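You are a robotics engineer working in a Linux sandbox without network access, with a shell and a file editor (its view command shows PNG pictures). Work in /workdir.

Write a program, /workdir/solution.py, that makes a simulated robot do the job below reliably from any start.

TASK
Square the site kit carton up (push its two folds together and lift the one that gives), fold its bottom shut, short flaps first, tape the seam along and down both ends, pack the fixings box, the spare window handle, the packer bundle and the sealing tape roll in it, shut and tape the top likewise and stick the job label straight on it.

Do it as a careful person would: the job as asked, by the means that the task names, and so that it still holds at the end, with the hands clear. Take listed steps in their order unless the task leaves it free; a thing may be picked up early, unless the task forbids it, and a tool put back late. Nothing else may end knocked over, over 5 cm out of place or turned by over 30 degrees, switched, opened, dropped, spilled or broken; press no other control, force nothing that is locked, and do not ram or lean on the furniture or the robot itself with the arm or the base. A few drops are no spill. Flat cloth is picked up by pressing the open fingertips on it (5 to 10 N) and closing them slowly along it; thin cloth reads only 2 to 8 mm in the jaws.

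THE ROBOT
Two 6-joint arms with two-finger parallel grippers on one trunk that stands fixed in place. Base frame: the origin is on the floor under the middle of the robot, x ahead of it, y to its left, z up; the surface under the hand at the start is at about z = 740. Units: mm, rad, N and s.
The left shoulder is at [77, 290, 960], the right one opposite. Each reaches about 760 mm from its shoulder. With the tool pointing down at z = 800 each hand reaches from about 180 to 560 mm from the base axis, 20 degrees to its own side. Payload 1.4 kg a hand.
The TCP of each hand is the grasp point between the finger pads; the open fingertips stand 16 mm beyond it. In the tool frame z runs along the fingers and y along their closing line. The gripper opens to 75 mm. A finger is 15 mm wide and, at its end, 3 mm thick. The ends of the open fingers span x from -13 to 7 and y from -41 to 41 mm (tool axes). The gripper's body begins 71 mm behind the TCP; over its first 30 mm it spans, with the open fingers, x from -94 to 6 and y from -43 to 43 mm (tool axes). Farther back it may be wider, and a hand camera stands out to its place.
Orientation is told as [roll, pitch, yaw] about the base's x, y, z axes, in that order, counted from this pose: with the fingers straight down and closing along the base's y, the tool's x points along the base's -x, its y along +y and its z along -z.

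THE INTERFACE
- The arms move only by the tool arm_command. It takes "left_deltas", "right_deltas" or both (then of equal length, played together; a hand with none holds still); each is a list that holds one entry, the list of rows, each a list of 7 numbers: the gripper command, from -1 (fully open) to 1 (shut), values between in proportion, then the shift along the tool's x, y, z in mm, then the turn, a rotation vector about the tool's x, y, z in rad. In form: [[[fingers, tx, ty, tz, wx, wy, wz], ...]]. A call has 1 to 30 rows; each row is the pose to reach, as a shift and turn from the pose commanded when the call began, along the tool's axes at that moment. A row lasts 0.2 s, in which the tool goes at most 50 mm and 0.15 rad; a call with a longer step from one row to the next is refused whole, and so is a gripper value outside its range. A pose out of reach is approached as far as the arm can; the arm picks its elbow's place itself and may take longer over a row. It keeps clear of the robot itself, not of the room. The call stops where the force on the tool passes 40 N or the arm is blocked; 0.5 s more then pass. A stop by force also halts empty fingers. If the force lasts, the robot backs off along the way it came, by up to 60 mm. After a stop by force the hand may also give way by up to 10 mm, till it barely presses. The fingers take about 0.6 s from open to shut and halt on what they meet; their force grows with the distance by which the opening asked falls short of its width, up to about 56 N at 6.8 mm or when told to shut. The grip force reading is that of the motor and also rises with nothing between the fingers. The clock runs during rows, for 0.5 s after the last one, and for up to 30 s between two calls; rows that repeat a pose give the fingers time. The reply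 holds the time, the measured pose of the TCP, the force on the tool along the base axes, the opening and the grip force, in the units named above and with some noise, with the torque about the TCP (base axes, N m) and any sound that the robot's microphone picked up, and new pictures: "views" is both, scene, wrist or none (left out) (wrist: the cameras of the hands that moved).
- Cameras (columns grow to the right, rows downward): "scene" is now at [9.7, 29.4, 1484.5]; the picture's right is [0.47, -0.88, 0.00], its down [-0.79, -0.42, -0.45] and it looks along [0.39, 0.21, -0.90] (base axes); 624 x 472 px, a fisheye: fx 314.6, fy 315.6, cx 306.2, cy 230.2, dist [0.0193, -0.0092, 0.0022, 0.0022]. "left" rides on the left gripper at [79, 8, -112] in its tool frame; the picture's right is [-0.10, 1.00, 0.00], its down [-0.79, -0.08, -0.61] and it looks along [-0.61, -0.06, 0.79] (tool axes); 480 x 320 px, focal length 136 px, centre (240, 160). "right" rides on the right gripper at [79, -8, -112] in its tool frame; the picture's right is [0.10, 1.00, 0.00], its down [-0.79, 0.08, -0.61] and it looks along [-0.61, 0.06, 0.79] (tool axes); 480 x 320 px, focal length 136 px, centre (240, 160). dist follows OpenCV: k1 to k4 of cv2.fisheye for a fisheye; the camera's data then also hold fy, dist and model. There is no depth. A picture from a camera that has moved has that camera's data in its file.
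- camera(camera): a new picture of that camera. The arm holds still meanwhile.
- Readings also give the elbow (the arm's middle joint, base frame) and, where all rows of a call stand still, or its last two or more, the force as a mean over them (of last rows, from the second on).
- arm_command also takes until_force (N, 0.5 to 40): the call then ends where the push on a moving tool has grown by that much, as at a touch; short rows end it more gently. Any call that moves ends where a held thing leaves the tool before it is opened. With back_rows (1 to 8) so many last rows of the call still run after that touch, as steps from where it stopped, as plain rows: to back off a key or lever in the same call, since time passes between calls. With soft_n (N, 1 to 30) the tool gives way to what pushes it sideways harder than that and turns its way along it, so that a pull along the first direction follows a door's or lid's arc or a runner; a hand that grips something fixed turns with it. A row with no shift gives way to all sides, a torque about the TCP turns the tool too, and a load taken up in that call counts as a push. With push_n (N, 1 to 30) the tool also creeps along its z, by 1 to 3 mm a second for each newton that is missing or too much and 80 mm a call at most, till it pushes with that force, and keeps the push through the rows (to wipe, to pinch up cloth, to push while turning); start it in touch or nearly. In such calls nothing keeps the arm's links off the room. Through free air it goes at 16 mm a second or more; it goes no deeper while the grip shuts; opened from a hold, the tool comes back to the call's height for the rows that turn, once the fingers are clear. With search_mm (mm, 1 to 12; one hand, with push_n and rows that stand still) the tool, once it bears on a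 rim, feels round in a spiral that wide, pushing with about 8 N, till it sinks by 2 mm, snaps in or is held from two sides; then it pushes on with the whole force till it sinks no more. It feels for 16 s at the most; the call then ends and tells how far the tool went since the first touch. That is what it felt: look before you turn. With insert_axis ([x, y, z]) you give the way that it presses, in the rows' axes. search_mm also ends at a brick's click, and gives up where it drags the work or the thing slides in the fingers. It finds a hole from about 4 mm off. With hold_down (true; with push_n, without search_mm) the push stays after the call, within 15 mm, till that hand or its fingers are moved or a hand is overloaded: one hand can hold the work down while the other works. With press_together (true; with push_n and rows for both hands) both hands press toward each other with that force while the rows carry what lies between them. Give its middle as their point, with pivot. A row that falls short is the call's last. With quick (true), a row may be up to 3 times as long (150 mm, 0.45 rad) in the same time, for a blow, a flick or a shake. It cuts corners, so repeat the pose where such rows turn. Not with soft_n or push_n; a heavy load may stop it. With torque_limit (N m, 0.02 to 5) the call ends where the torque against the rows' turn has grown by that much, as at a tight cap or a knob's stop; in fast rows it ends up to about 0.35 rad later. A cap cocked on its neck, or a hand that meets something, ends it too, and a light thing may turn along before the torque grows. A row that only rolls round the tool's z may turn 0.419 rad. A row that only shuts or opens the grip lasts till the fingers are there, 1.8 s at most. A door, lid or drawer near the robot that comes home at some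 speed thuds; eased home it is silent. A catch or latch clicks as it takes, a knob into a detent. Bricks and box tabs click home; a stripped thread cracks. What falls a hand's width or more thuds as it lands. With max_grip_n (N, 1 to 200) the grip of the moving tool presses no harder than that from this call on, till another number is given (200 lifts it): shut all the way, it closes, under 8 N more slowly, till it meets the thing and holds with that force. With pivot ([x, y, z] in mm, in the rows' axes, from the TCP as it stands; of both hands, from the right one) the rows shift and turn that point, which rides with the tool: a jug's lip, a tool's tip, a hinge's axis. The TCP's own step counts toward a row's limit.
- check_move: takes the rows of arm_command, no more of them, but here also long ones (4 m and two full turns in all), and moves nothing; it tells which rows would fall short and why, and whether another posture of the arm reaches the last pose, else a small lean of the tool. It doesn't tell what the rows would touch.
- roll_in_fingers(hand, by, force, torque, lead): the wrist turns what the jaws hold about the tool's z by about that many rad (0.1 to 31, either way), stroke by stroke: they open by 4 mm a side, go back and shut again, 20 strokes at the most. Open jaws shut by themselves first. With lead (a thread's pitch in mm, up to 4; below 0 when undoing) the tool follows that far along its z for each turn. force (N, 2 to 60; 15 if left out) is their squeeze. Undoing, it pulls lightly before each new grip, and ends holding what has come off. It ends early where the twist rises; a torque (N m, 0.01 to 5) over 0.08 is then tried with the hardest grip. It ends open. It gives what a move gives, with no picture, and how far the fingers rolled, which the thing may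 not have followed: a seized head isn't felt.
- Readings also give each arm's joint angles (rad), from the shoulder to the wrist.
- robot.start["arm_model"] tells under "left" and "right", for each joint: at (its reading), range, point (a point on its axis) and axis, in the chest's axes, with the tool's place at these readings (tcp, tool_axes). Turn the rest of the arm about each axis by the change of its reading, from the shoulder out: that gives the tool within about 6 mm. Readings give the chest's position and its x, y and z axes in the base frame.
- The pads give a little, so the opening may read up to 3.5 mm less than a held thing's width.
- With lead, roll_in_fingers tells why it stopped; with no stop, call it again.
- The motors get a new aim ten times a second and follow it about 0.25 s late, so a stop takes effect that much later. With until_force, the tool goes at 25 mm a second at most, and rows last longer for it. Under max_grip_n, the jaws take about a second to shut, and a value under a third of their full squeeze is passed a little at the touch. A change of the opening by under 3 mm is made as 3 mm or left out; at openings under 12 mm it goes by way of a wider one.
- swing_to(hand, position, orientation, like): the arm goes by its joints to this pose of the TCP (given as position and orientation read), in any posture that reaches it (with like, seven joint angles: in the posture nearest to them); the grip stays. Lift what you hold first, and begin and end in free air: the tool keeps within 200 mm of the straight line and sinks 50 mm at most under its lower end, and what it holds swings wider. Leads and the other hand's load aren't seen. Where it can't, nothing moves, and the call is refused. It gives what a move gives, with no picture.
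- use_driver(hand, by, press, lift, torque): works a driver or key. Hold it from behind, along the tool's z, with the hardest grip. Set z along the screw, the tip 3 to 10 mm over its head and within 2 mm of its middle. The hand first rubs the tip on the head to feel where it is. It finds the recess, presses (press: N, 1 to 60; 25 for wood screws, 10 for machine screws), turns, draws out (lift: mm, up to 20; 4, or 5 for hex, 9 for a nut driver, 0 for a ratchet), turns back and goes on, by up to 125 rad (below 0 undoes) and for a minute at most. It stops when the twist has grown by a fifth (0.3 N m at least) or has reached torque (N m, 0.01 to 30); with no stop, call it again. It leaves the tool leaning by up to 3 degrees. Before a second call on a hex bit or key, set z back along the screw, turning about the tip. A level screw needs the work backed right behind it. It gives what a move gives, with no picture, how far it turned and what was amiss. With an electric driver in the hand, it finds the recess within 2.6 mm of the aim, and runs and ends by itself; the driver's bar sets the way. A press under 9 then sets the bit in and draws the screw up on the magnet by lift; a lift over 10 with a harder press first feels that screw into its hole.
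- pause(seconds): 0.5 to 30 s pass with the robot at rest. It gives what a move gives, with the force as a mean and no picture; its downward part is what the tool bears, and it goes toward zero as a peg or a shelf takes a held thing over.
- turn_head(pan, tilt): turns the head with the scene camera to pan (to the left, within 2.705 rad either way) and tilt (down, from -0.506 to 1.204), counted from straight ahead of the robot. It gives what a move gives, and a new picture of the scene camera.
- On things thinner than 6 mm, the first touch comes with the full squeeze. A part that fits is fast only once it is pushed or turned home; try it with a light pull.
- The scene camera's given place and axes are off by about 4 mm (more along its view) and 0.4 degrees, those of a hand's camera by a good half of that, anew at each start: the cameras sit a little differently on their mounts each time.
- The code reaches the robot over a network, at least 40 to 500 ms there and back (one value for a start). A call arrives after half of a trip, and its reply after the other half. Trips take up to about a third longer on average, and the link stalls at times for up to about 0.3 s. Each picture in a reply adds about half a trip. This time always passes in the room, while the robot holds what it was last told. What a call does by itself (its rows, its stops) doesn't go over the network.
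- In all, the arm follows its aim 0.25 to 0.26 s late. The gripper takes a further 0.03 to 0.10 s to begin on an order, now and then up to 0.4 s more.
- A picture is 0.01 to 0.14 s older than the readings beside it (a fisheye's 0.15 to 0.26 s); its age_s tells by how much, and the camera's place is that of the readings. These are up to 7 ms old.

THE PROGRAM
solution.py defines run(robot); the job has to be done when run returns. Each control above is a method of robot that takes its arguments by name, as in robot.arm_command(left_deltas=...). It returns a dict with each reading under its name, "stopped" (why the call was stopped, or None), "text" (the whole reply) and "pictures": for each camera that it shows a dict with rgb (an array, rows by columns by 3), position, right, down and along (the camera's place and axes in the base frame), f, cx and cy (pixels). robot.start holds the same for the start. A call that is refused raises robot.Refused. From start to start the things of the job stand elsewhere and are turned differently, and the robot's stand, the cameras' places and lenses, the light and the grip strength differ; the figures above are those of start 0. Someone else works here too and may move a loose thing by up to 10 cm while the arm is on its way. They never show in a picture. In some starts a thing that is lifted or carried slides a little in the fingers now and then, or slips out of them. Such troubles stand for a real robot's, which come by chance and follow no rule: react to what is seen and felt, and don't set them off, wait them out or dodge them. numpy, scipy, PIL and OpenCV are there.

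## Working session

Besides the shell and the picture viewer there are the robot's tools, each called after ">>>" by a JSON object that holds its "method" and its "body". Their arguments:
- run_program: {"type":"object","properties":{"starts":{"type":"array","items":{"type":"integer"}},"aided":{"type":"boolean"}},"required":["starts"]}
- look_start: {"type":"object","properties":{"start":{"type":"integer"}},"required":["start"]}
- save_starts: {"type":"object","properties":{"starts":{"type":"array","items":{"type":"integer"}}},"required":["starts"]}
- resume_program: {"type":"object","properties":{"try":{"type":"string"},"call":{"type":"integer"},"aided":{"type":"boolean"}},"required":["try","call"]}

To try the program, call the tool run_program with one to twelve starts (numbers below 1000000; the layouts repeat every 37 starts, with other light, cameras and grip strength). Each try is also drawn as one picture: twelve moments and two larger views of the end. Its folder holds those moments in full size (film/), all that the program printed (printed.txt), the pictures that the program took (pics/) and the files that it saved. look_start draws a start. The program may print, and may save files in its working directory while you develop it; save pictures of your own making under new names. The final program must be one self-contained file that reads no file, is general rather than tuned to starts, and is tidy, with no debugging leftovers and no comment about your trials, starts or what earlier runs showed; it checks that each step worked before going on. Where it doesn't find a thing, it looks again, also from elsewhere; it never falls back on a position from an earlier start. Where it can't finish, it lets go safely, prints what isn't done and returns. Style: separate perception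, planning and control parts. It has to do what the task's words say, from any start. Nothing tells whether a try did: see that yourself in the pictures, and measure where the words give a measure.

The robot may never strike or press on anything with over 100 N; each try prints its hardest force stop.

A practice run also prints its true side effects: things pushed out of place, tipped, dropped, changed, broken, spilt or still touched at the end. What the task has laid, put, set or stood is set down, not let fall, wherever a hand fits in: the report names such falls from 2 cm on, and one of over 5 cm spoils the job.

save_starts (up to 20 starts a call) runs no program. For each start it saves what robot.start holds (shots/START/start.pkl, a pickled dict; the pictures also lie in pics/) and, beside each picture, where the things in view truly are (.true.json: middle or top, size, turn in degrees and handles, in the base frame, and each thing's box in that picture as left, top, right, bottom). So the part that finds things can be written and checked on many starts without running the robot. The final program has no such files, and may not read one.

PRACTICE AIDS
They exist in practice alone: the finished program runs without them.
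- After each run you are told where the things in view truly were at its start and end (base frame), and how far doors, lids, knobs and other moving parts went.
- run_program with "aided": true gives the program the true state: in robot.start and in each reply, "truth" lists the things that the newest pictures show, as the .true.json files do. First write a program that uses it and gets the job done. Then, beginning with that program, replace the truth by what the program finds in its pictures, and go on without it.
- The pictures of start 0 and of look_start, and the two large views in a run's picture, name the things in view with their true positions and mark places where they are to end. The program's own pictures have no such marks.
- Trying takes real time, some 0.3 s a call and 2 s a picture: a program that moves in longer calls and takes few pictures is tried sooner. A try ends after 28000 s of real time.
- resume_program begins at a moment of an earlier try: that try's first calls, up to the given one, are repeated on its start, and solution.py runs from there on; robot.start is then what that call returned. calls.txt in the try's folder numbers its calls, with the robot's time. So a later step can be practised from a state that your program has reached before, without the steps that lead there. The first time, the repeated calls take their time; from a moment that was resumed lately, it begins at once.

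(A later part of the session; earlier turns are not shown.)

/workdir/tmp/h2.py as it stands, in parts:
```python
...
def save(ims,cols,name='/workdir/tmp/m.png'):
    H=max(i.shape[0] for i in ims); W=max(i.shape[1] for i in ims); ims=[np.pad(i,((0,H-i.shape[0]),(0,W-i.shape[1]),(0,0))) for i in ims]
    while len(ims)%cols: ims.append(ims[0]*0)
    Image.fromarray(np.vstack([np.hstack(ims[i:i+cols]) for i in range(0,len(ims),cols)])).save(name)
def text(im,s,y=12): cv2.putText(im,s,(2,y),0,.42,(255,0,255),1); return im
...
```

>>> {"method": "run_program", "body": {"starts": [726,727,728,729,730,731,732,733,734,735,736,737]}}

```text
start 726: the program ran to its end; ended at 2074 s after 943 calls; force stops 0; side effects: none; picture: runs/103_start726/film.png
truly, at the start (base frame, mm): site kit carton middle [427.0, -237.0, 742.0], turned -99.0 degrees; fixings box middle [346.0, 15.0, 756.0], turned -40.0 degrees; site kit carton inside top [385.0, -230.0, 818.0], turned -99.0 degrees; spare window handle middle [506.0, 10.0, 749.0], turned -98.0 degrees; packer bundle middle [319.0, 144.0, 752.0], turned 62.0 degrees; sealing tape roll middle [459.0, 134.0, 750.0], turned -19.0 degrees; job label middle [617.0, 25.0, 815.0], turned -98.0 degrees; site kit carton left bottom flap middle [350.0, -190.0, 748.0], turned to 0.0 degrees (shut 90.0, open 0.0); site kit carton front bottom flap middle [341.0, -224.0, 742.0], turned to 0.0 degrees (shut 90.0, open 0.0); site kit carton left wall middle [432.0, -202.0, 748.0], turned to 2.0 degrees (shut 90.0, open 0.0); site kit carton back bottom flap middle [318.0, -372.0, 751.0], turned to 0.0 degrees (shut 90.0, open 0.0); site kit carton left top flap middle [513.0, -215.0, 748.0], turned to 0.0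 degrees (shut 90.0, open 0.0); site kit carton back wall middle [404.0, -385.0, 751.0], turned to 178.0 degrees (shut 90.0, open 0.0); label feeder middle [642.0, 21.0, 777.0], turned -98.0 degrees; site kit carton back top flap middle [489.0, -398.0, 751.0], turned to 0.0 degrees (shut 90.0, open 0.0)
truly, at the end (base frame, mm): sealing tape roll middle [422.0, -106.0, 789.0], turned -34.0 degrees; job label middle [413.0, -123.0, 840.0], turned -107.0 degrees
truly, parts that move: site kit carton left bottom flap turns from 90 (shut) to 0 (open) degrees: 0 at the start, 0 to 146.7 on the way, 89.7 at the end; site kit carton front bottom flap turns from 90 (shut) to 0 (open) degrees: 0 at the start, -2.6 to 90.3 on the way, 90 at the end; site kit carton left wall turns from 90 (shut) to 0 (open) degrees: 2 at the start, 2 to 135 on the way, 87.5 at the end; site kit carton back bottom flap turns from 90 (shut) to 0 (open) degrees: 0 at the start, -8.3 to 90 on the way, 90 at the end; site kit carton left top flap turns from 90 (shut) to 0 (open) degrees: 0 at the start, -1.9 to 142.9 on the way, 89.8 at the end; site kit carton back wall turns from 90 (shut) to 0 (open) degrees: 178 at the start, 45 to 178 on the way, 90.5 at the end; site kit carton back top flap turns from 90 (shut) to 0 (open) degrees: 0 at the start, -0.5 to 89.8 on the way, 89.7 at the end; site kit carton front top flap turns from 90 (shut) to 0 (open) degrees: 0 at the start, -0.5 to 90.3 on the way, 90.1 at the end
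The carton is packed, taped and labelled.

start 727: the program ran to its end; ended at 2333 s after 945 calls; force stops 0; side effects: none; picture: runs/103_start727/film.png
truly, at the start (base frame, mm): fixings box middle [340.0, 43.0, 756.0], turned 2.0 degrees; site kit carton inside top [468.0, -187.0, 818.0], turned -79.0 degrees; spare window handle middle [470.0, 42.0, 749.0], turned -65.0 degrees; packer bundle middle [404.0, 283.0, 752.0], turned 176.0 degrees; sealing tape roll middle [388.0, 173.0, 750.0], turned 147.0 degrees; job label middle [635.0, 47.0, 815.0], turned -68.0 degrees; site kit carton left bottom flap middle [421.0, -160.0, 748.0], turned to 0.0 degrees (shut 90.0, open 0.0); site kit carton front bottom flap middle [425.0, -195.0, 742.0], turned to 0.0 degrees (shut 90.0, open 0.0); site kit carton left wall middle [502.0, -144.0, 748.0], turned to 2.0 degrees (shut 90.0, open 0.0); site kit carton back bottom flap middle [454.0, -342.0, 751.0], turned to 0.0 degrees (shut 90.0, open 0.0); site kit carton back wall middle [539.0, -325.0, 751.0], turned to 178.0 degrees (shut 90.0, open 0.0); site kit carton left top flap middle [583.0, -128.0, 748.0], turned to 0.0 degrees (shut 90.0, open 0.0); label feeder middle [659.0, 57.0, 777.0], turned -68.0 degrees; site kit carton back top flap middle [623.0, -308.0, 751.0], turned to 0.0 degrees (shut 90.0, open 0.0)
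truly, at the end (base frame, mm): site kit carton middle [372.0, -147.0, 790.0], turned 156.0 degrees; sealing tape roll middle [400.0, -93.0, 789.0], turned 124.0 degrees; job label middle [418.0, -43.0, 840.0], turned -116.0 degrees
truly, parts that move: site kit carton left bottom flap turns from 90 (shut) to 0 (open) degrees: 0 at the start, 0 to 147.8 on the way, 89.7 at the end; site kit carton front bottom flap turns from 90 (shut) to 0 (open) degrees: 0 at the start, -0.9 to 90.3 on the way, 90 at the end; site kit carton left wall turns from 90 (shut) to 0 (open) degrees: 2 at the start, 2 to 135 on the way, 89.5 at the end; site kit carton back bottom flap turns from 90 (shut) to 0 (open) degrees: 0 at the start, -9.5 to 90 on the way, 90 at the end; site kit carton back wall turns from 90 (shut) to 0 (open) degrees: 178 at the start, 45 to 178 on the way, 90.5 at the end; site kit carton left top flap turns from 90 (shut) to 0 (open) degrees: 0 at the start, 0 to 139.1 on the way, 87.4 at the end; site kit carton back top flap turns from 90 (shut) to 0 (open) degrees: 0 at the start, -0.3 to 89.6 on the way, 89.6 at the end; site kit carton front top flap turns from 90 (shut) to 0 (open) degrees: 0 at the start, -0.8 to 90.3 on the way, 90 at the end
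Trouble: the packer bundle is not in the jaws.
The carton is packed, taped and labelled.

start 728: the program ran to its end; ended at 2515 s after 1004 calls; force stops 0; side effects: none; picture: runs/103_start728/film.png
truly, at the start (base frame, mm): fixings box middle [394.0, -49.0, 756.0], turned -75.0 degrees; site kit carton inside top [388.0, -225.0, 818.0], turned -90.0 degrees; spare window handle middle [614.0, 134.0, 749.0], turned 4.0 degrees; packer bundle middle [505.0, -9.0, 752.0], turned -147.0 degrees; sealing tape roll middle [490.0, 152.0, 750.0], turned 75.0 degrees; job label middle [610.0, 30.0, 815.0], turned -90.0 degrees; site kit carton front bottom flap middle [344.0, -225.0, 742.0], turned to 0.0 degrees (shut 90.0, open 0.0); site kit carton back bottom flap middle [344.0, -375.0, 751.0], turned to 0.0 degrees (shut 90.0, open 0.0); site kit carton left bottom flap middle [348.0, -190.0, 748.0], turned to 0.0 degrees (shut 90.0, open 0.0); site kit carton back wall middle [430.0, -375.0, 751.0], turned to 178.0 degrees (shut 90.0, open 0.0); site kit carton left wall middle [430.0, -190.0, 748.0], turned to 2.0 degrees (shut 90.0, open 0.0); site kit carton front top flap middle [516.0, -225.0, 742.0], turned to 0.0 degrees (shut 90.0, open 0.0); site kit carton left top flap middle [512.0, -190.0, 748.0], turned to 0.0 degrees (shut 90.0, open 0.0); site kit carton back top flap middle [516.0, -375.0, 751.0], turned to 0.0 degrees (shut 90.0, open 0.0); red tape gun middle [469.0, -636.0, 769.0], turned 10.0 degrees
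truly, at the end (base frame, mm): sealing tape roll middle [448.0, -119.0, 789.0], turned 55.0 degrees; job label middle [463.0, -69.0, 841.0], turned -115.0 degrees; red tape gun middle [452.0, -625.0, 769.0], turned -1.0 degrees
truly, parts that move: site kit carton front bottom flap turns from 90 (shut) to 0 (open) degrees: 0 at the start, -0.2 to 90.3 on the way, 89.9 at the end; site kit carton back bottom flap turns from 90 (shut) to 0 (open) degrees: 0 at the start, -8.3 to 89.4 on the way, 89.4 at the end; site kit carton left bottom flap turns from 90 (shut) to 0 (open) degrees: 0 at the start, 0 to 149.4 on the way, 89.7 at the end; site kit carton back wall turns from 90 (shut) to 0 (open) degrees: 178 at the start, 45 to 178 on the way, 90.4 at the end; site kit carton left wall turns from 90 (shut) to 0 (open) degrees: 2 at the start, 2 to 135 on the way, 87.6 at the end; site kit carton front top flap turns from 90 (shut) to 0 (open) degrees: 0 at the start, 0 to 90.3 on the way, 90 at the end; site kit carton left top flap turns from 90 (shut) to 0 (open) degrees: 0 at the start, -0.6 to 144.2 on the way, 89.9 at the end; site kit carton back top flap turns from 90 (shut) to 0 (open) degrees: 0 at the start, 0 to 88.4 on the way, 88.4 at the end
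Trouble: the window handle is not in the jaws.
Trouble: stopped in row 3 (left hand): the held thing left the tool; the commanded pose is now the measured one.
Trouble: the window handle is not in the jaws.
The carton is packed, taped and labelled.

start 729: the program ran to its end; ended at 2239 s after 996 calls; force stops 0; side effects: none; picture: runs/103_start729/film.png
truly, at the start (base frame, mm): site kit carton middle [351.0, -251.0, 742.0], turned -87.0 degrees; fixings box middle [439.0, 176.0, 756.0], turned 174.0 degrees; site kit carton inside top [309.0, -253.0, 818.0], turned -87.0 degrees; spare window handle middle [550.0, -176.0, 749.0], turned 18.0 degrees; packer bundle middle [347.0, 26.0, 752.0], turned -171.0 degrees; sealing tape roll middle [256.0, 152.0, 750.0], turned -27.0 degrees; job label middle [580.0, 52.0, 815.0], turned -72.0 degrees; site kit carton left wall middle [349.0, -216.0, 748.0], turned to 2.0 degrees (shut 90.0, open 0.0); site kit carton left bottom flap middle [267.0, -221.0, 748.0], turned to 0.0 degrees (shut 90.0, open 0.0); site kit carton front bottom flap middle [265.0, -256.0, 742.0], turned to 0.0 degrees (shut 90.0, open 0.0); site kit carton left top flap middle [431.0, -211.0, 748.0], turned to 0.0 degrees (shut 90.0, open 0.0); site kit carton front top flap middle [437.0, -246.0, 742.0], turned to 0.0 degrees (shut 90.0, open 0.0); site kit carton back wall middle [359.0, -401.0, 751.0], turned to 178.0 degrees (shut 90.0, open 0.0); site kit carton back bottom flap middle [273.0, -406.0, 751.0], turned to 0.0 degrees (shut 90.0, open 0.0); site kit carton back top flap middle [446.0, -396.0, 751.0], turned to 0.0 degrees (shut 90.0, open 0.0); label feeder middle [605.0, 61.0, 777.0],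 turned -72.0 degrees
truly, at the end (base frame, mm): sealing tape roll middle [444.0, -184.0, 789.0], turned -88.0 degrees; job label middle [439.0, -134.0, 840.0], turned -96.0 degrees
truly, parts that move: site kit carton left wall turns from 90 (shut) to 0 (open) degrees: 2 at the start, 2 to 135 on the way, 87.5 at the end; site kit carton left bottom flap turns from 90 (shut) to 0 (open) degrees: 0 at the start, 0 to 148.3 on the way, 89.7 at the end; site kit carton front bottom flap turns from 90 (shut) to 0 (open) degrees: 0 at the start, 0 to 90.3 on the way, 90 at the end; site kit carton left top flap turns from 90 (shut) to 0 (open) degrees: 0 at the start, 0 to 144.2 on the way, 89.7 at the end; site kit carton front top flap turns from 90 (shut) to 0 (open) degrees: 0 at the start, 0 to 90.3 on the way, 90 at the end; site kit carton back wall turns from 90 (shut) to 0 (open) degrees: 178 at the start, 45 to 178 on the way, 90.5 at the end; site kit carton back bottom flap turns from 90 (shut) to 0 (open) degrees: 0 at the start, -6.8 to 89.8 on the way, 89.8 at the end; site kit carton back top flap turns from 90 (shut) to 0 (open) degrees: 0 at the start, 0 to 89.6 on the way, 89.6 at the end
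Trouble: stopped in row 5 (right hand): the held thing left the tool; the commanded pose is now the measured one.
The carton is packed, taped and labelled.

start 730: the program ran to its end; ended at 1989 s after 906 calls; force stops 0; side effects: none; picture: runs/103_start730/film.png
truly, at the start (base frame, mm): site kit carton middle [430.0, -275.0, 742.0], turned -90.0 degrees; fixings box middle [316.0, -111.0, 756.0], turned -159.0 degrees; site kit carton inside top [388.0, -275.0, 818.0], turned -90.0 degrees; spare window handle middle [496.0, -62.0, 749.0], turned -76.0 degrees; packer bundle middle [561.0, 93.0, 752.0], turned -19.0 degrees; sealing tape roll middle [442.0, 109.0, 750.0], turned -108.0 degrees; job label middle [610.0, -20.0, 815.0], turned -90.0 degrees; site kit carton left bottom flap middle [348.0, -240.0, 748.0], turned to 0.0 degrees (shut 90.0, open 0.0); site kit carton front bottom flap middle [344.0, -275.0, 742.0], turned to 0.0 degrees (shut 90.0, open 0.0); site kit carton left wall middle [430.0, -240.0, 748.0], turned to 2.0 degrees (shut 90.0, open 0.0); site kit carton back bottom flap middle [344.0, -425.0, 751.0], turned to 0.0 degrees (shut 90.0, open 0.0); site kit carton back wall middle [430.0, -425.0, 751.0], turned to 178.0 degrees (shut 90.0, open 0.0); site kit carton left top flap middle [512.0, -240.0, 748.0], turned to 0.0 degrees (shut 90.0, open 0.0); site kit carton back top flap middle [516.0, -425.0, 751.0], turned to 0.0 degrees (shut 90.0, open 0.0)
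truly, at the end (base frame, mm): site kit carton middle [393.0, 45.0, 790.0], turned 162.0 degrees; site kit carton inside top [417.0, 118.0, 748.0], turned 162.0 degrees; sealing tape roll middle [417.0, 98.0, 789.0], turned -125.0 degrees; job label middle [423.0, 157.0, 840.0], turned -110.0 degrees; red tape gun middle [448.0, -666.0, 769.0], turned -1.0 degrees
truly, parts that move: site kit carton left bottom flap turns from 90 (shut) to 0 (open) degrees: 0 at the start, 0 to 149.1 on the way, 89.7 at the end; site kit carton front bottom flap turns from 90 (shut) to 0 (open) degrees: 0 at the start, 0 to 90.4 on the way, 90.1 at the end; site kit carton left wall turns from 90 (shut) to 0 (open) degrees: 2 at the start, 2 to 135 on the way, 88 at the end; site kit carton back bottom flap turns from 90 (shut) to 0 (open) degrees: 0 at the start, -7.6 to 90.2 on the way, 90.1 at the end; site kit carton back wall turns from 90 (shut) to 0 (open) degrees: 178 at the start, 45 to 178 on the way, 90.6 at the end; site kit carton left top flap turns from 90 (shut) to 0 (open) degrees: 0 at the start, -0.3 to 142.6 on the way, 89.8 at the end; site kit carton back top flap turns from 90 (shut) to 0 (open) degrees: 0 at the start, -0.6 to 90.1 on the way, 90.1 at the end; site kit carton front top flap turns from 90 (shut) to 0 (open) degrees: 0 at the start, 0 to 90.3 on the way, 90.1 at the end
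The carton is packed, taped and labelled.

start 731: the program ran to its end; ended at 2399 s after 932 calls; force stops 0; side effects: none; picture: runs/103_start731/film.png
truly, at the start (base frame, mm): fixings box middle [412.0, -11.0, 756.0], turned 13.0 degrees; site kit carton inside top [431.0, -185.0, 818.0], turned -128.0 degrees; spare window handle middle [592.0, 187.0, 749.0], turned 28.0 degrees; packer bundle middle [449.0, 184.0, 752.0], turned 68.0 degrees; sealing tape roll middle [348.0, 73.0, 750.0], turned -93.0 degrees; job label middle [580.0, 21.0, 815.0], turned -94.0 degrees; site kit carton back bottom flap middle [303.0, -276.0, 751.0], turned to 0.0 degrees (shut 90.0, open 0.0); site kit carton back wall middle [371.0, -329.0, 751.0], turned to 178.0 degrees (shut 90.0, open 0.0); site kit carton front bottom flap middle [396.0, -158.0, 742.0], turned to 0.0 degrees (shut 90.0, open 0.0); site kit carton left bottom flap middle [421.0, -133.0, 748.0], turned to 0.0 degrees (shut 90.0, open 0.0); site kit carton left wall middle [485.0, -184.0, 748.0], turned to 2.0 degrees (shut 90.0, open 0.0); site kit carton back top flap middle [439.0, -382.0, 751.0], turned to 0.0 degrees (shut 90.0, open 0.0); site kit carton left top flap middle [550.0, -235.0, 748.0], turned to 0.0 degrees (shut 90.0, open 0.0); label feeder middle [606.0, 20.0, 777.0], turned -94.0 degrees
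truly, at the end (base frame, mm): sealing tape roll middle [427.0, -130.0, 789.0], turned -115.0 degrees; job label middle [445.0, -81.0, 840.0], turned -116.0 degrees; red tape gun middle [457.0, -623.0, 769.0], turned 35.0 degrees
truly, parts that move: site kit carton back bottom flap turns from 90 (shut) to 0 (open) degrees: 0 at the start, -8.1 to 90.2 on the way, 90 at the end; site kit carton back wall turns from 90 (shut) to 0 (open) degrees: 178 at the start, 45 to 178 on the way, 90.5 at the end; site kit carton front bottom flap turns from 90 (shut) to 0 (open) degrees: 0 at the start, -2.8 to 90.3 on the way, 90 at the end; site kit carton left bottom flap turns from 90 (shut) to 0 (open) degrees: 0 at the start, 0 to 145.9 on the way, 89.7 at the end; site kit carton left wall turns from 90 (shut) to 0 (open) degrees: 2 at the start, 2 to 135 on the way, 87.5 at the end; site kit carton back top flap turns from 90 (shut) to 0 (open) degrees: 0 at the start, -0.1 to 90.2 on the way, 90.2 at the end; site kit carton left top flap turns from 90 (shut) to 0 (open) degrees: 0 at the start, -3.5 to 144.2 on the way, 89.9 at the end; site kit carton right bottom flap turns from 90 (shut) to 0 (open) degrees: -0 at the start, -0 to 148 on the way, 89.7 at the end
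The carton is packed, taped and labelled.

start 732: the program ran to its end; ended at 1956 s after 888 calls; force stops 0; side effects: none; picture: runs/103_start732/film.png
truly, at the start (base frame, mm): site kit carton middle [410.0, -272.0, 742.0], turned -107.0 degrees; fixings box middle [479.0, -46.0, 756.0], turned -129.0 degrees; site kit carton inside top [370.0, -260.0, 818.0], turned -107.0 degrees; spare window handle middle [545.0, 111.0, 749.0], turned 95.0 degrees; packer bundle middle [376.0, 198.0, 752.0], turned -55.0 degrees; sealing tape roll middle [390.0, 93.0, 750.0], turned 63.0 degrees; job label middle [601.0, -63.0, 815.0], turned -71.0 degrees; site kit carton front bottom flap middle [328.0, -246.0, 742.0], turned to 0.0 degrees (shut 90.0, open 0.0); site kit carton left bottom flap middle [342.0, -214.0, 748.0], turned to 0.0 degrees (shut 90.0, open 0.0); site kit carton back bottom flap middle [283.0, -389.0, 751.0], turned to 0.0 degrees (shut 90.0, open 0.0); site kit carton left wall middle [420.0, -239.0, 748.0], turned to 2.0 degrees (shut 90.0, open 0.0); site kit carton back wall middle [365.0, -415.0, 751.0], turned to 178.0 degrees (shut 90.0, open 0.0); site kit carton front top flap middle [492.0, -298.0, 742.0], turned to 0.0 degrees (shut 90.0, open 0.0); site kit carton left top flap middle [499.0, -263.0, 748.0], turned to 0.0 degrees (shut 90.0, open 0.0); site kit carton back top flap middle [448.0, -441.0, 751.0], turned to 0.0 degrees (shut 90.0, open 0.0); red tape gun middle [434.0, -661.0, 769.0], turned 13.0 degrees
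truly, at the end (base frame, mm): site kit carton middle [415.0, 1.0, 790.0], turned 168.0 degrees; fixings box middle [419.0, 49.0, 763.0], turned -10.0 degrees; sealing tape roll middle [432.0, 54.0, 789.0], turned 52.0 degrees; job label middle [438.0, 120.0, 840.0], turned -102.0 degrees; red tape gun middle [423.0, -653.0, 769.0], turned 16.0 degrees
truly, parts that move: site kit carton front bottom flap turns from 90 (shut) to 0 (open) degrees: 0 at the start, -0.3 to 90.3 on the way, 90.1 at the end; site kit carton left bottom flap turns from 90 (shut) to 0 (open) degrees: 0 at the start, 0 to 145.5 on the way, 89.7 at the end; site kit carton back bottom flap turns from 90 (shut) to 0 (open) degrees: 0 at the start, -8.3 to 90.3 on the way, 90 at the end; site kit carton left wall turns from 90 (shut) to 0 (open) degrees: 2 at the start, 2 to 135 on the way, 87.9 at the end; site kit carton back wall turns from 90 (shut) to 0 (open) degrees: 178 at the start, 45 to 178 on the way, 90.5 at the end; site kit carton front top flap turns from 90 (shut) to 0 (open) degrees: 0 at the start, -0.2 to 90.3 on the way, 90.1 at the end; site kit carton left top flap turns from 90 (shut) to 0 (open) degrees: 0 at the start, -11.2 to 144.2 on the way, 89.8 at the end; site kit carton back top flap turns from 90 (shut) to 0 (open) degrees: 0 at the start, -1 to 89.9 on the way, 89.8 at the end
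The carton is packed, taped and labelled.

start 733: the program ran to its end; ended at 2155 s after 955 calls; force stops 0; side effects: none; picture: runs/103_start733/film.png
truly, at the start (base frame, mm): fixings box middle [410.0, 75.0, 756.0], turned -6.0 degrees; site kit carton inside top [508.0, -74.0, 818.0], turned -116.0 degrees; spare window handle middle [502.0, 243.0, 749.0], turned 173.0 degrees; packer bundle middle [427.0, 175.0, 752.0], turned -3.0 degrees; sealing tape roll middle [541.0, 153.0, 750.0], turned 43.0 degrees; job label middle [690.0, 172.0, 815.0], turned -94.0 degrees; site kit carton back bottom flap middle [403.0, -190.0, 751.0], turned to 0.0 degrees (shut 90.0, open 0.0); site kit carton front bottom flap middle [468.0, -55.0, 742.0], turned to 0.0 degrees (shut 90.0, open 0.0); site kit carton left bottom flap middle [487.0, -25.0, 748.0], turned to 0.0 degrees (shut 90.0, open 0.0); site kit carton back wall middle [481.0, -228.0, 751.0], turned to 178.0 degrees (shut 90.0, open 0.0); site kit carton left wall middle [561.0, -61.0, 748.0], turned to 2.0 degrees (shut 90.0, open 0.0); site kit carton back top flap middle [559.0, -265.0, 751.0], turned to 0.0 degrees (shut 90.0, open 0.0); site kit carton left top flap middle [635.0, -96.0, 748.0], turned to 0.0 degrees (shut 90.0, open 0.0)
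truly, at the end (base frame, mm): site kit carton middle [413.0, -118.0, 790.0], turned 163.0 degrees; sealing tape roll middle [435.0, -66.0, 789.0], turned -52.0 degrees; job label middle [443.0, -15.0, 840.0], turned -107.0 degrees
truly, parts that move: site kit carton back bottom flap turns from 90 (shut) to 0 (open) degrees: 0 at the start, -7.7 to 90.1 on the way, 90 at the end; site kit carton front bottom flap turns from 90 (shut) to 0 (open) degrees: 0 at the start, -0.7 to 90.3 on the way, 90.1 at the end; site kit carton left bottom flap turns from 90 (shut) to 0 (open) degrees: 0 at the start, 0 to 149.7 on the way, 89.7 at the end; site kit carton back wall turns from 90 (shut) to 0 (open) degrees: 178 at the start, 45 to 178 on the way, 91.7 at the end; site kit carton left wall turns from 90 (shut) to 0 (open) degrees: 2 at the start, 2 to 135 on the way, 88.4 at the end; site kit carton back top flap turns from 90 (shut) to 0 (open) degrees: 0 at the start, -0.3 to 90.1 on the way, 90.1 at the end; site kit carton left top flap turns from 90 (shut) to 0 (open) degrees: 0 at the start, 0 to 144.2 on the way, 88.3 at the end; site kit carton front top flap turns from 90 (shut) to 0 (open) degrees: 0 at the start, -0.9 to 90.3 on the way, 90.1 at the end
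The carton is packed, taped and labelled.

start 734: the program ran to its end; ended at 2421 s after 1006 calls; force stops 0; side effects: none; picture: runs/103_start734/film.png
truly, at the start (base frame, mm): fixings box middle [289.0, 47.0, 756.0], turned -141.0 degrees; site kit carton inside top [387.0, -312.0, 818.0], turned 7.0 degrees; spare window handle middle [406.0, 17.0, 749.0], turned -105.0 degrees; packer bundle middle [365.0, 251.0, 752.0], turned -37.0 degrees; sealing tape roll middle [484.0, 147.0, 750.0], turned -176.0 degrees; job label middle [545.0, 13.0, 815.0], turned -91.0 degrees; site kit carton left wall middle [348.0, -274.0, 748.0], turned to 2.0 degrees (shut 90.0, open 0.0); site kit carton left top flap middle [338.0, -192.0, 748.0], turned to 0.0 degrees (shut 90.0, open 0.0); site kit carton front top flap middle [373.0, -184.0, 742.0], turned to 0.0 degrees (shut 90.0, open 0.0); site kit carton left bottom flap middle [357.0, -356.0, 748.0], turned to 0.0 degrees (shut 90.0, open 0.0); site kit carton front bottom flap middle [392.0, -356.0, 742.0], turned to 0.0 degrees (shut 90.0, open 0.0); site kit carton back wall middle [531.0, -253.0, 751.0], turned to 178.0 degrees (shut 90.0, open 0.0); site kit carton back top flap middle [522.0, -167.0, 751.0], turned to 0.0 degrees (shut 90.0, open 0.0); site kit carton back bottom flap middle [541.0, -339.0, 751.0], turned to 0.0 degrees (shut 90.0, open 0.0); site kit carton right top flap middle [557.0, -167.0, 744.0], turned to -0.0 degrees (shut 90.0, open 0.0); red tape gun middle [474.0, -513.0, 769.0], turned 22.0 degrees
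truly, at the end (base frame, mm): fixings box middle [413.0, -138.0, 763.0], turned 159.0 degrees; sealing tape roll middle [426.0, -138.0, 789.0], turned 163.0 degrees; job label middle [442.0, -89.0, 840.0], turned -114.0 degrees; red tape gun middle [469.0, -513.0, 769.0], turned 21.0 degrees
truly, parts that move: site kit carton left wall turns from 90 (shut) to 0 (open) degrees: 2 at the start, 2 to 135 on the way, 87.6 at the end; site kit carton left top flap turns from 90 (shut) to 0 (open) degrees: 0 at the start, 0 to 144.2 on the way, 89.8 at the end; site kit carton front top flap turns from 90 (shut) to 0 (open) degrees: 0 at the start, 0 to 90.3 on the way, 90.1 at the end; site kit carton left bottom flap turns from 90 (shut) to 0 (open) degrees: 0 at the start, 0 to 147.1 on the way, 89.7 at the end; site kit carton front bottom flap turns from 90 (shut) to 0 (open) degrees: 0 at the start, 0 to 90.3 on the way, 90 at the end; site kit carton back wall turns from 90 (shut) to 0 (open) degrees: 178 at the start, 45 to 178 on the way, 90.5 at the end; site kit carton back top flap turns from 90 (shut) to 0 (open) degrees: 0 at the start, -0.7 to 90.1 on the way, 90.1 at the end; site kit carton back bottom flap turns from 90 (shut) to 0 (open) degrees: 0 at the start, -10.1 to 90.1 on the way, 90 at the end
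Trouble: the right hand finds no free way.
The carton is packed, taped and labelled.

start 735: the program ran to its end; ended at 2279 s after 1025 calls; force stops 0; side effects: none; picture: runs/103_start735/film.png
truly, at the start (base frame, mm): site kit carton middle [480.0, -275.0, 742.0], turned -90.0 degrees; fixings box middle [364.0, -96.0, 756.0], turned -55.0 degrees; site kit carton inside top [438.0, -275.0, 818.0], turned -90.0 degrees; spare window handle middle [568.0, 81.0, 749.0], turned -89.0 degrees; packer bundle middle [670.0, -123.0, 752.0], turned 2.0 degrees; sealing tape roll middle [416.0, 151.0, 750.0], turned 18.0 degrees; job label middle [660.0, -20.0, 815.0], turned -90.0 degrees; site kit carton left bottom flap middle [398.0, -240.0, 748.0], turned to 0.0 degrees (shut 90.0, open 0.0); site kit carton front bottom flap middle [394.0, -275.0, 742.0], turned to 0.0 degrees (shut 90.0, open 0.0); site kit carton left wall middle [480.0, -240.0, 748.0], turned to 2.0 degrees (shut 90.0, open 0.0); site kit carton back bottom flap middle [394.0, -425.0, 751.0], turned to 0.0 degrees (shut 90.0, open 0.0); site kit carton back wall middle [480.0, -425.0, 751.0], turned to 178.0 degrees (shut 90.0, open 0.0); site kit carton left top flap middle [562.0, -240.0, 748.0], turned to 0.0 degrees (shut 90.0, open 0.0); site kit carton front top flap middle [566.0, -275.0, 742.0], turned to 0.0 degrees (shut 90.0, open 0.0); site kit carton back top flap middle [566.0, -425.0, 751.0], turned to 0.0 degrees (shut 90.0, open 0.0)
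truly, at the end (base frame, mm): site kit carton middle [395.0, -117.0, 790.0], turned 162.0 degrees; fixings box middle [404.0, -66.0, 763.0], turned -17.0 degrees; sealing tape roll middle [418.0, -62.0, 789.0], turned -2.0 degrees; job label middle [428.0, -10.0, 840.0], turned -110.0 degrees
truly, parts that move: site kit carton left bottom flap turns from 90 (shut) to 0 (open) degrees: 0 at the start, 0 to 149.1 on the way, 89.7 at the end; site kit carton front bottom flap turns from 90 (shut) to 0 (open) degrees: 0 at the start, -1.9 to 90.3 on the way, 90 at the end; site kit carton left wall turns from 90 (shut) to 0 (open) degrees: 2 at the start, 2 to 135 on the way, 87.6 at the end; site kit carton back bottom flap turns from 90 (shut) to 0 (open) degrees: 0 at the start, -8.3 to 90 on the way, 90 at the end; site kit carton back wall turns from 90 (shut) to 0 (open) degrees: 178 at the start, 45 to 178 on the way, 90.4 at the end; site kit carton left top flap turns from 90 (shut) to 0 (open) degrees: 0 at the start, -0.5 to 143.6 on the way, 89.8 at the end; site kit carton front top flap turns from 90 (shut) to 0 (open) degrees: 0 at the start, 0 to 90.3 on the way, 90.1 at the end; site kit carton back top flap turns from 90 (shut) to 0 (open) degrees: 0 at the start, -0.1 to 89.8 on the way, 89.8 at the end
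Trouble: stopped in row 5 (right hand): the held thing left the tool; the commanded pose is now the measured one.
The carton is packed, taped and labelled.

start 736: the program ran to its end; ended at 2156 s after 980 calls; force stops 0; side effects: none; picture: runs/103_start736/film.png
truly, at the start (base frame, mm): fixings box middle [427.0, -51.0, 756.0], turned 178.0 degrees; site kit carton inside top [523.0, -228.0, 818.0], turned -125.0 degrees; spare window handle middle [541.0, 84.0, 749.0], turned 176.0 degrees; packer bundle middle [570.0, 174.0, 752.0], turned -31.0 degrees; sealing tape roll middle [413.0, 70.0, 750.0], turned 38.0 degrees; job label middle [686.0, 85.0, 815.0], turned -93.0 degrees; site kit carton back bottom flap middle [402.0, -326.0, 751.0], turned to 0.0 degrees (shut 90.0, open 0.0); site kit carton front bottom flap middle [487.0, -203.0, 742.0], turned to 0.0 degrees (shut 90.0, open 0.0); site kit carton left bottom flap middle [510.0, -176.0, 748.0], turned to 0.0 degrees (shut 90.0, open 0.0); site kit carton back wall middle [473.0, -375.0, 751.0], turned to 178.0 degrees (shut 90.0, open 0.0); site kit carton left wall middle [578.0, -223.0, 748.0], turned to 2.0 degrees (shut 90.0, open 0.0); site kit carton back top flap middle [544.0, -424.0, 751.0], turned to 0.0 degrees (shut 90.0, open 0.0); site kit carton left top flap middle [646.0, -270.0, 748.0], turned to 0.0 degrees (shut 90.0, open 0.0)
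truly, at the end (base frame, mm): site kit carton middle [417.0, -38.0, 790.0], turned 163.0 degrees; sealing tape roll middle [436.0, 17.0, 789.0], turned 22.0 degrees; job label middle [451.0, 66.0, 840.0], turned -108.0 degrees
truly, parts that move: site kit carton back bottom flap turns from 90 (shut) to 0 (open) degrees: 0 at the start, -8.3 to 90.3 on the way, 90 at the end; site kit carton front bottom flap turns from 90 (shut) to 0 (open) degrees: 0 at the start, -1.7 to 90.3 on the way, 90 at the end; site kit carton left bottom flap turns from 90 (shut) to 0 (open) degrees: 0 at the start, 0 to 145.2 on the way, 89.7 at the end; site kit carton back wall turns from 90 (shut) to 0 (open) degrees: 178 at the start, 45 to 178 on the way, 90.3 at the end; site kit carton left wall turns from 90 (shut) to 0 (open) degrees: 2 at the start, 2 to 135 on the way, 87.5 at the end; site kit carton back top flap turns from 90 (shut) to 0 (open) degrees: 0 at the start, -0.4 to 90 on the way, 90 at the end; site kit carton left top flap turns from 90 (shut) to 0 (open) degrees: 0 at the start, 0 to 144.2 on the way, 90 at the end; site kit carton right bottom flap turns from 90 (shut) to 0 (open) degrees: -0 at the start, -0 to 151.5 on the way, 89.7 at the end
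Trouble: stopped in row 17 (left hand): the arm was blocked; the commanded pose is now the measured one.
The carton is packed, taped and labelled.

start 737: the program ran to its end; ended at 2413 s after 1020 calls; force stops 0; side effects: none; picture: runs/103_start737/film.png
truly, at the start (base frame, mm): fixings box middle [433.0, -46.0, 756.0], turned -6.0 degrees; site kit carton inside top [470.0, -203.0, 818.0], turned -99.0 degrees; spare window handle middle [487.0, 315.0, 749.0], turned 150.0 degrees; packer bundle middle [481.0, 87.0, 752.0], turned -35.0 degrees; sealing tape roll middle [597.0, 198.0, 750.0], turned -67.0 degrees; job label middle [614.0, 51.0, 815.0], turned -117.0 degrees; site kit carton left bottom flap middle [436.0, -162.0, 748.0], turned to 0.0 degrees (shut 90.0, open 0.0); site kit carton front bottom flap middle [427.0, -196.0, 742.0], turned to 0.0 degrees (shut 90.0, open 0.0); site kit carton back bottom flap middle [403.0, -344.0, 751.0], turned to 0.0 degrees (shut 90.0, open 0.0); site kit carton left wall middle [517.0, -175.0, 748.0], turned to 2.0 degrees (shut 90.0, open 0.0); site kit carton back wall middle [489.0, -357.0, 751.0], turned to 178.0 degrees (shut 90.0, open 0.0); label feeder middle [637.0, 39.0, 777.0], turned -117.0 degrees; site kit carton left top flap middle [599.0, -187.0, 748.0], turned to 0.0 degrees (shut 90.0, open 0.0); site kit carton back top flap middle [574.0, -371.0, 751.0], turned to 0.0 degrees (shut 90.0, open 0.0)
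truly, at the end (base frame, mm): sealing tape roll middle [443.0, -85.0, 787.0], turned -1.0 degrees; job label middle [426.0, -98.0, 840.0], turned -108.0 degrees
truly, parts that move: site kit carton left bottom flap turns from 90 (shut) to 0 (open) degrees: 0 at the start, 0 to 147.2 on the way, 89.7 at the end; site kit carton front bottom flap turns from 90 (shut) to 0 (open) degrees: 0 at the start, -1.9 to 90.3 on the way, 90 at the end; site kit carton back bottom flap turns from 90 (shut) to 0 (open) degrees: 0 at the start, -7.4 to 90 on the way, 90 at the end; site kit carton left wall turns from 90 (shut) to 0 (open) degrees: 2 at the start, 2 to 135 on the way, 87.5 at the end; site kit carton back wall turns from 90 (shut) to 0 (open) degrees: 178 at the start, 45 to 178 on the way, 90.5 at the end; site kit carton left top flap turns from 90 (shut) to 0 (open) degrees: 0 at the start, -22 to 144.2 on the way, 87.5 at the end; site kit carton back top flap turns from 90 (shut) to 0 (open) degrees: 0 at the start, 0 to 89.9 on the way, 89.8 at the end; site kit carton front top flap turns from 90 (shut) to 0 (open) degrees: 0 at the start, -0.2 to 90.3 on the way, 90.1 at the end
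Trouble: stopped in row 5 (right hand): the held thing left the tool; the commanded pose is now the measured one.
The carton is packed, taped and labelled.
```

```bash
cd /workdir; md5sum solution.py tmp/final_103.py; ls runs | grep '^103' ; ls runs/103_start726 runs/103_start726/film; wc -l solution.py
```

```text
d28ec1a4cf15e29eea5e5f8031008546  solution.py
d28ec1a4cf15e29eea5e5f8031008546  tmp/final_103.py
103_start726
103_start727
103_start728
103_start729
103_start730
103_start731
103_start732
103_start733
103_start734
103_start735
103_start736
103_start737
runs/103_start726:
calls.txt
film
film.png
pics
printed.txt
solution.py

runs/103_start726/film:
00_0s.png
01_426s.png
02_786s.png
03_1078s.png
04_1337s.png
05_1484s.png
06_1635s.png
07_1889s.png
08_1903s.png
09_1931s.png
10_2032s.png
11_2074s.png
3280 solution.py
```

View /workdir/runs/103_start726/film.png

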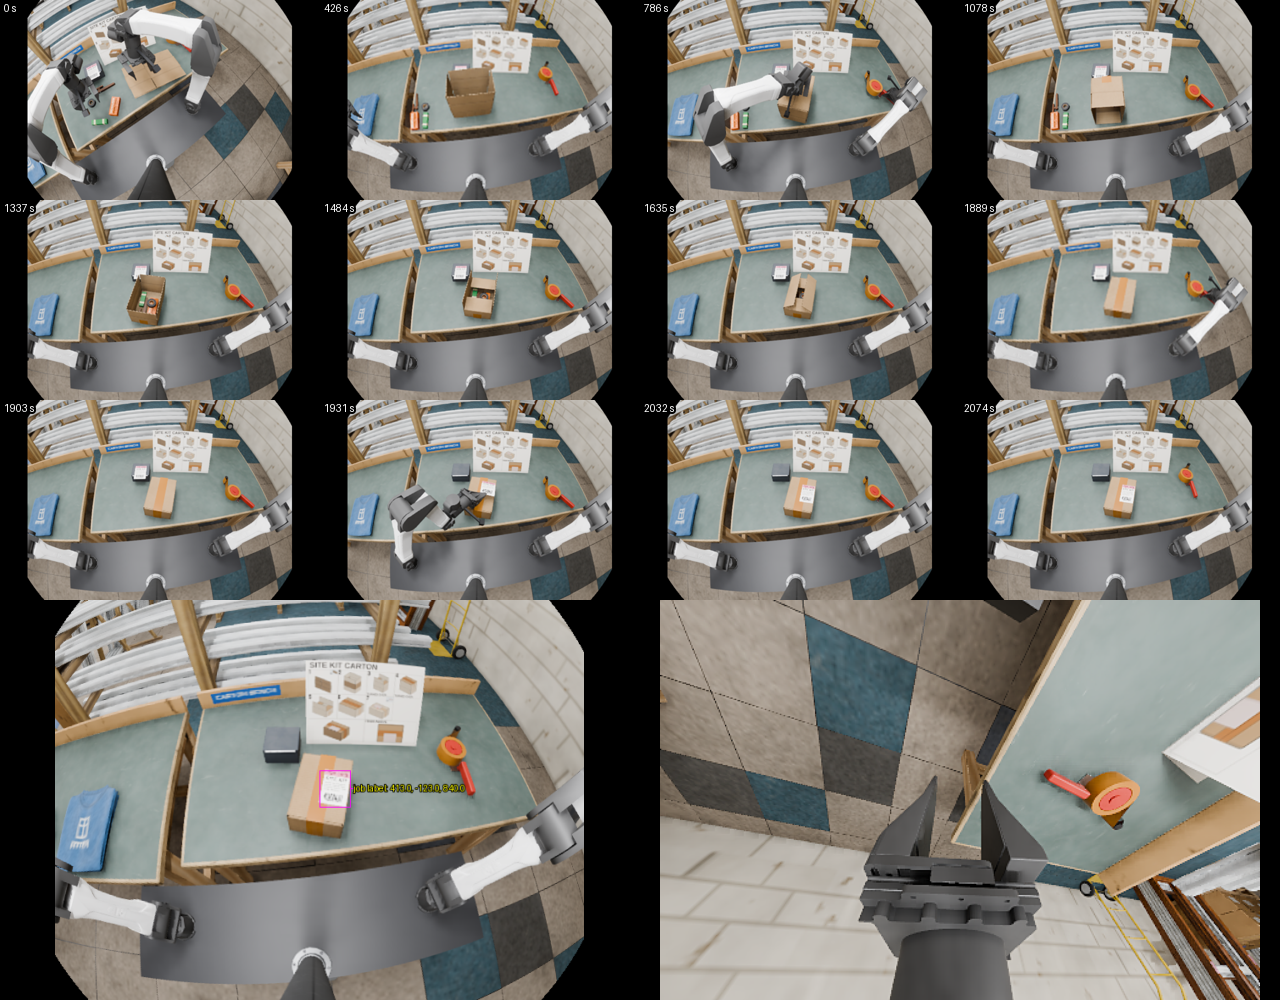

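```bash
cd /workdir; python3 -c "
from PIL import Image
import glob
for f in ['runs/103_start726/film.png']+sorted(glob.glob('runs/103_start726/film/*'))[-1:]:
    print(f, Image.open(f).size)
"; ls runs/103_start726/pics | wc -l; ls runs/103_start726/pics | tail -20; cat runs/103_start726/printed.txt
```

```text
runs/103_start726/film.png (1280, 1000)
runs/103_start726/film/11_2074s.png (640, 400)
224
907_scene.json
907_scene.png
916_scene.json
916_scene.png
917_scene.json
917_scene.png
938_scene.json
938_scene.png
939_scene.json
939_scene.png
963_scene.json
963_scene.png
964_scene.json
964_scene.png
965_scene.json
965_scene.png
968_right.json
968_right.png
989_scene.json
989_scene.png
The carton is packed, taped and labelled.
```

```bash
cd /workdir; python3 - <<'E'
from PIL import Image, ImageDraw
import glob
tiles=[]
for s in range(726,738):
    im=Image.open(f'runs/103_start{s}/film.png').convert('RGB').crop((150,630,530,900)).resize((570,405),Image.LANCZOS)
    ImageDraw.Draw(im).text((4,4),str(s),fill=(255,255,0))
    tiles.append(im)
for k in range(2):
    m=Image.new('RGB',(570*3,405*2))
    for i,t in enumerate(tiles[6*k:6*k+6]): m.paste(t,((i%3)*570,(i//3)*405))
    m.save(f'tmp/end103_{k}.png')
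E
```

```text
(no output)
```

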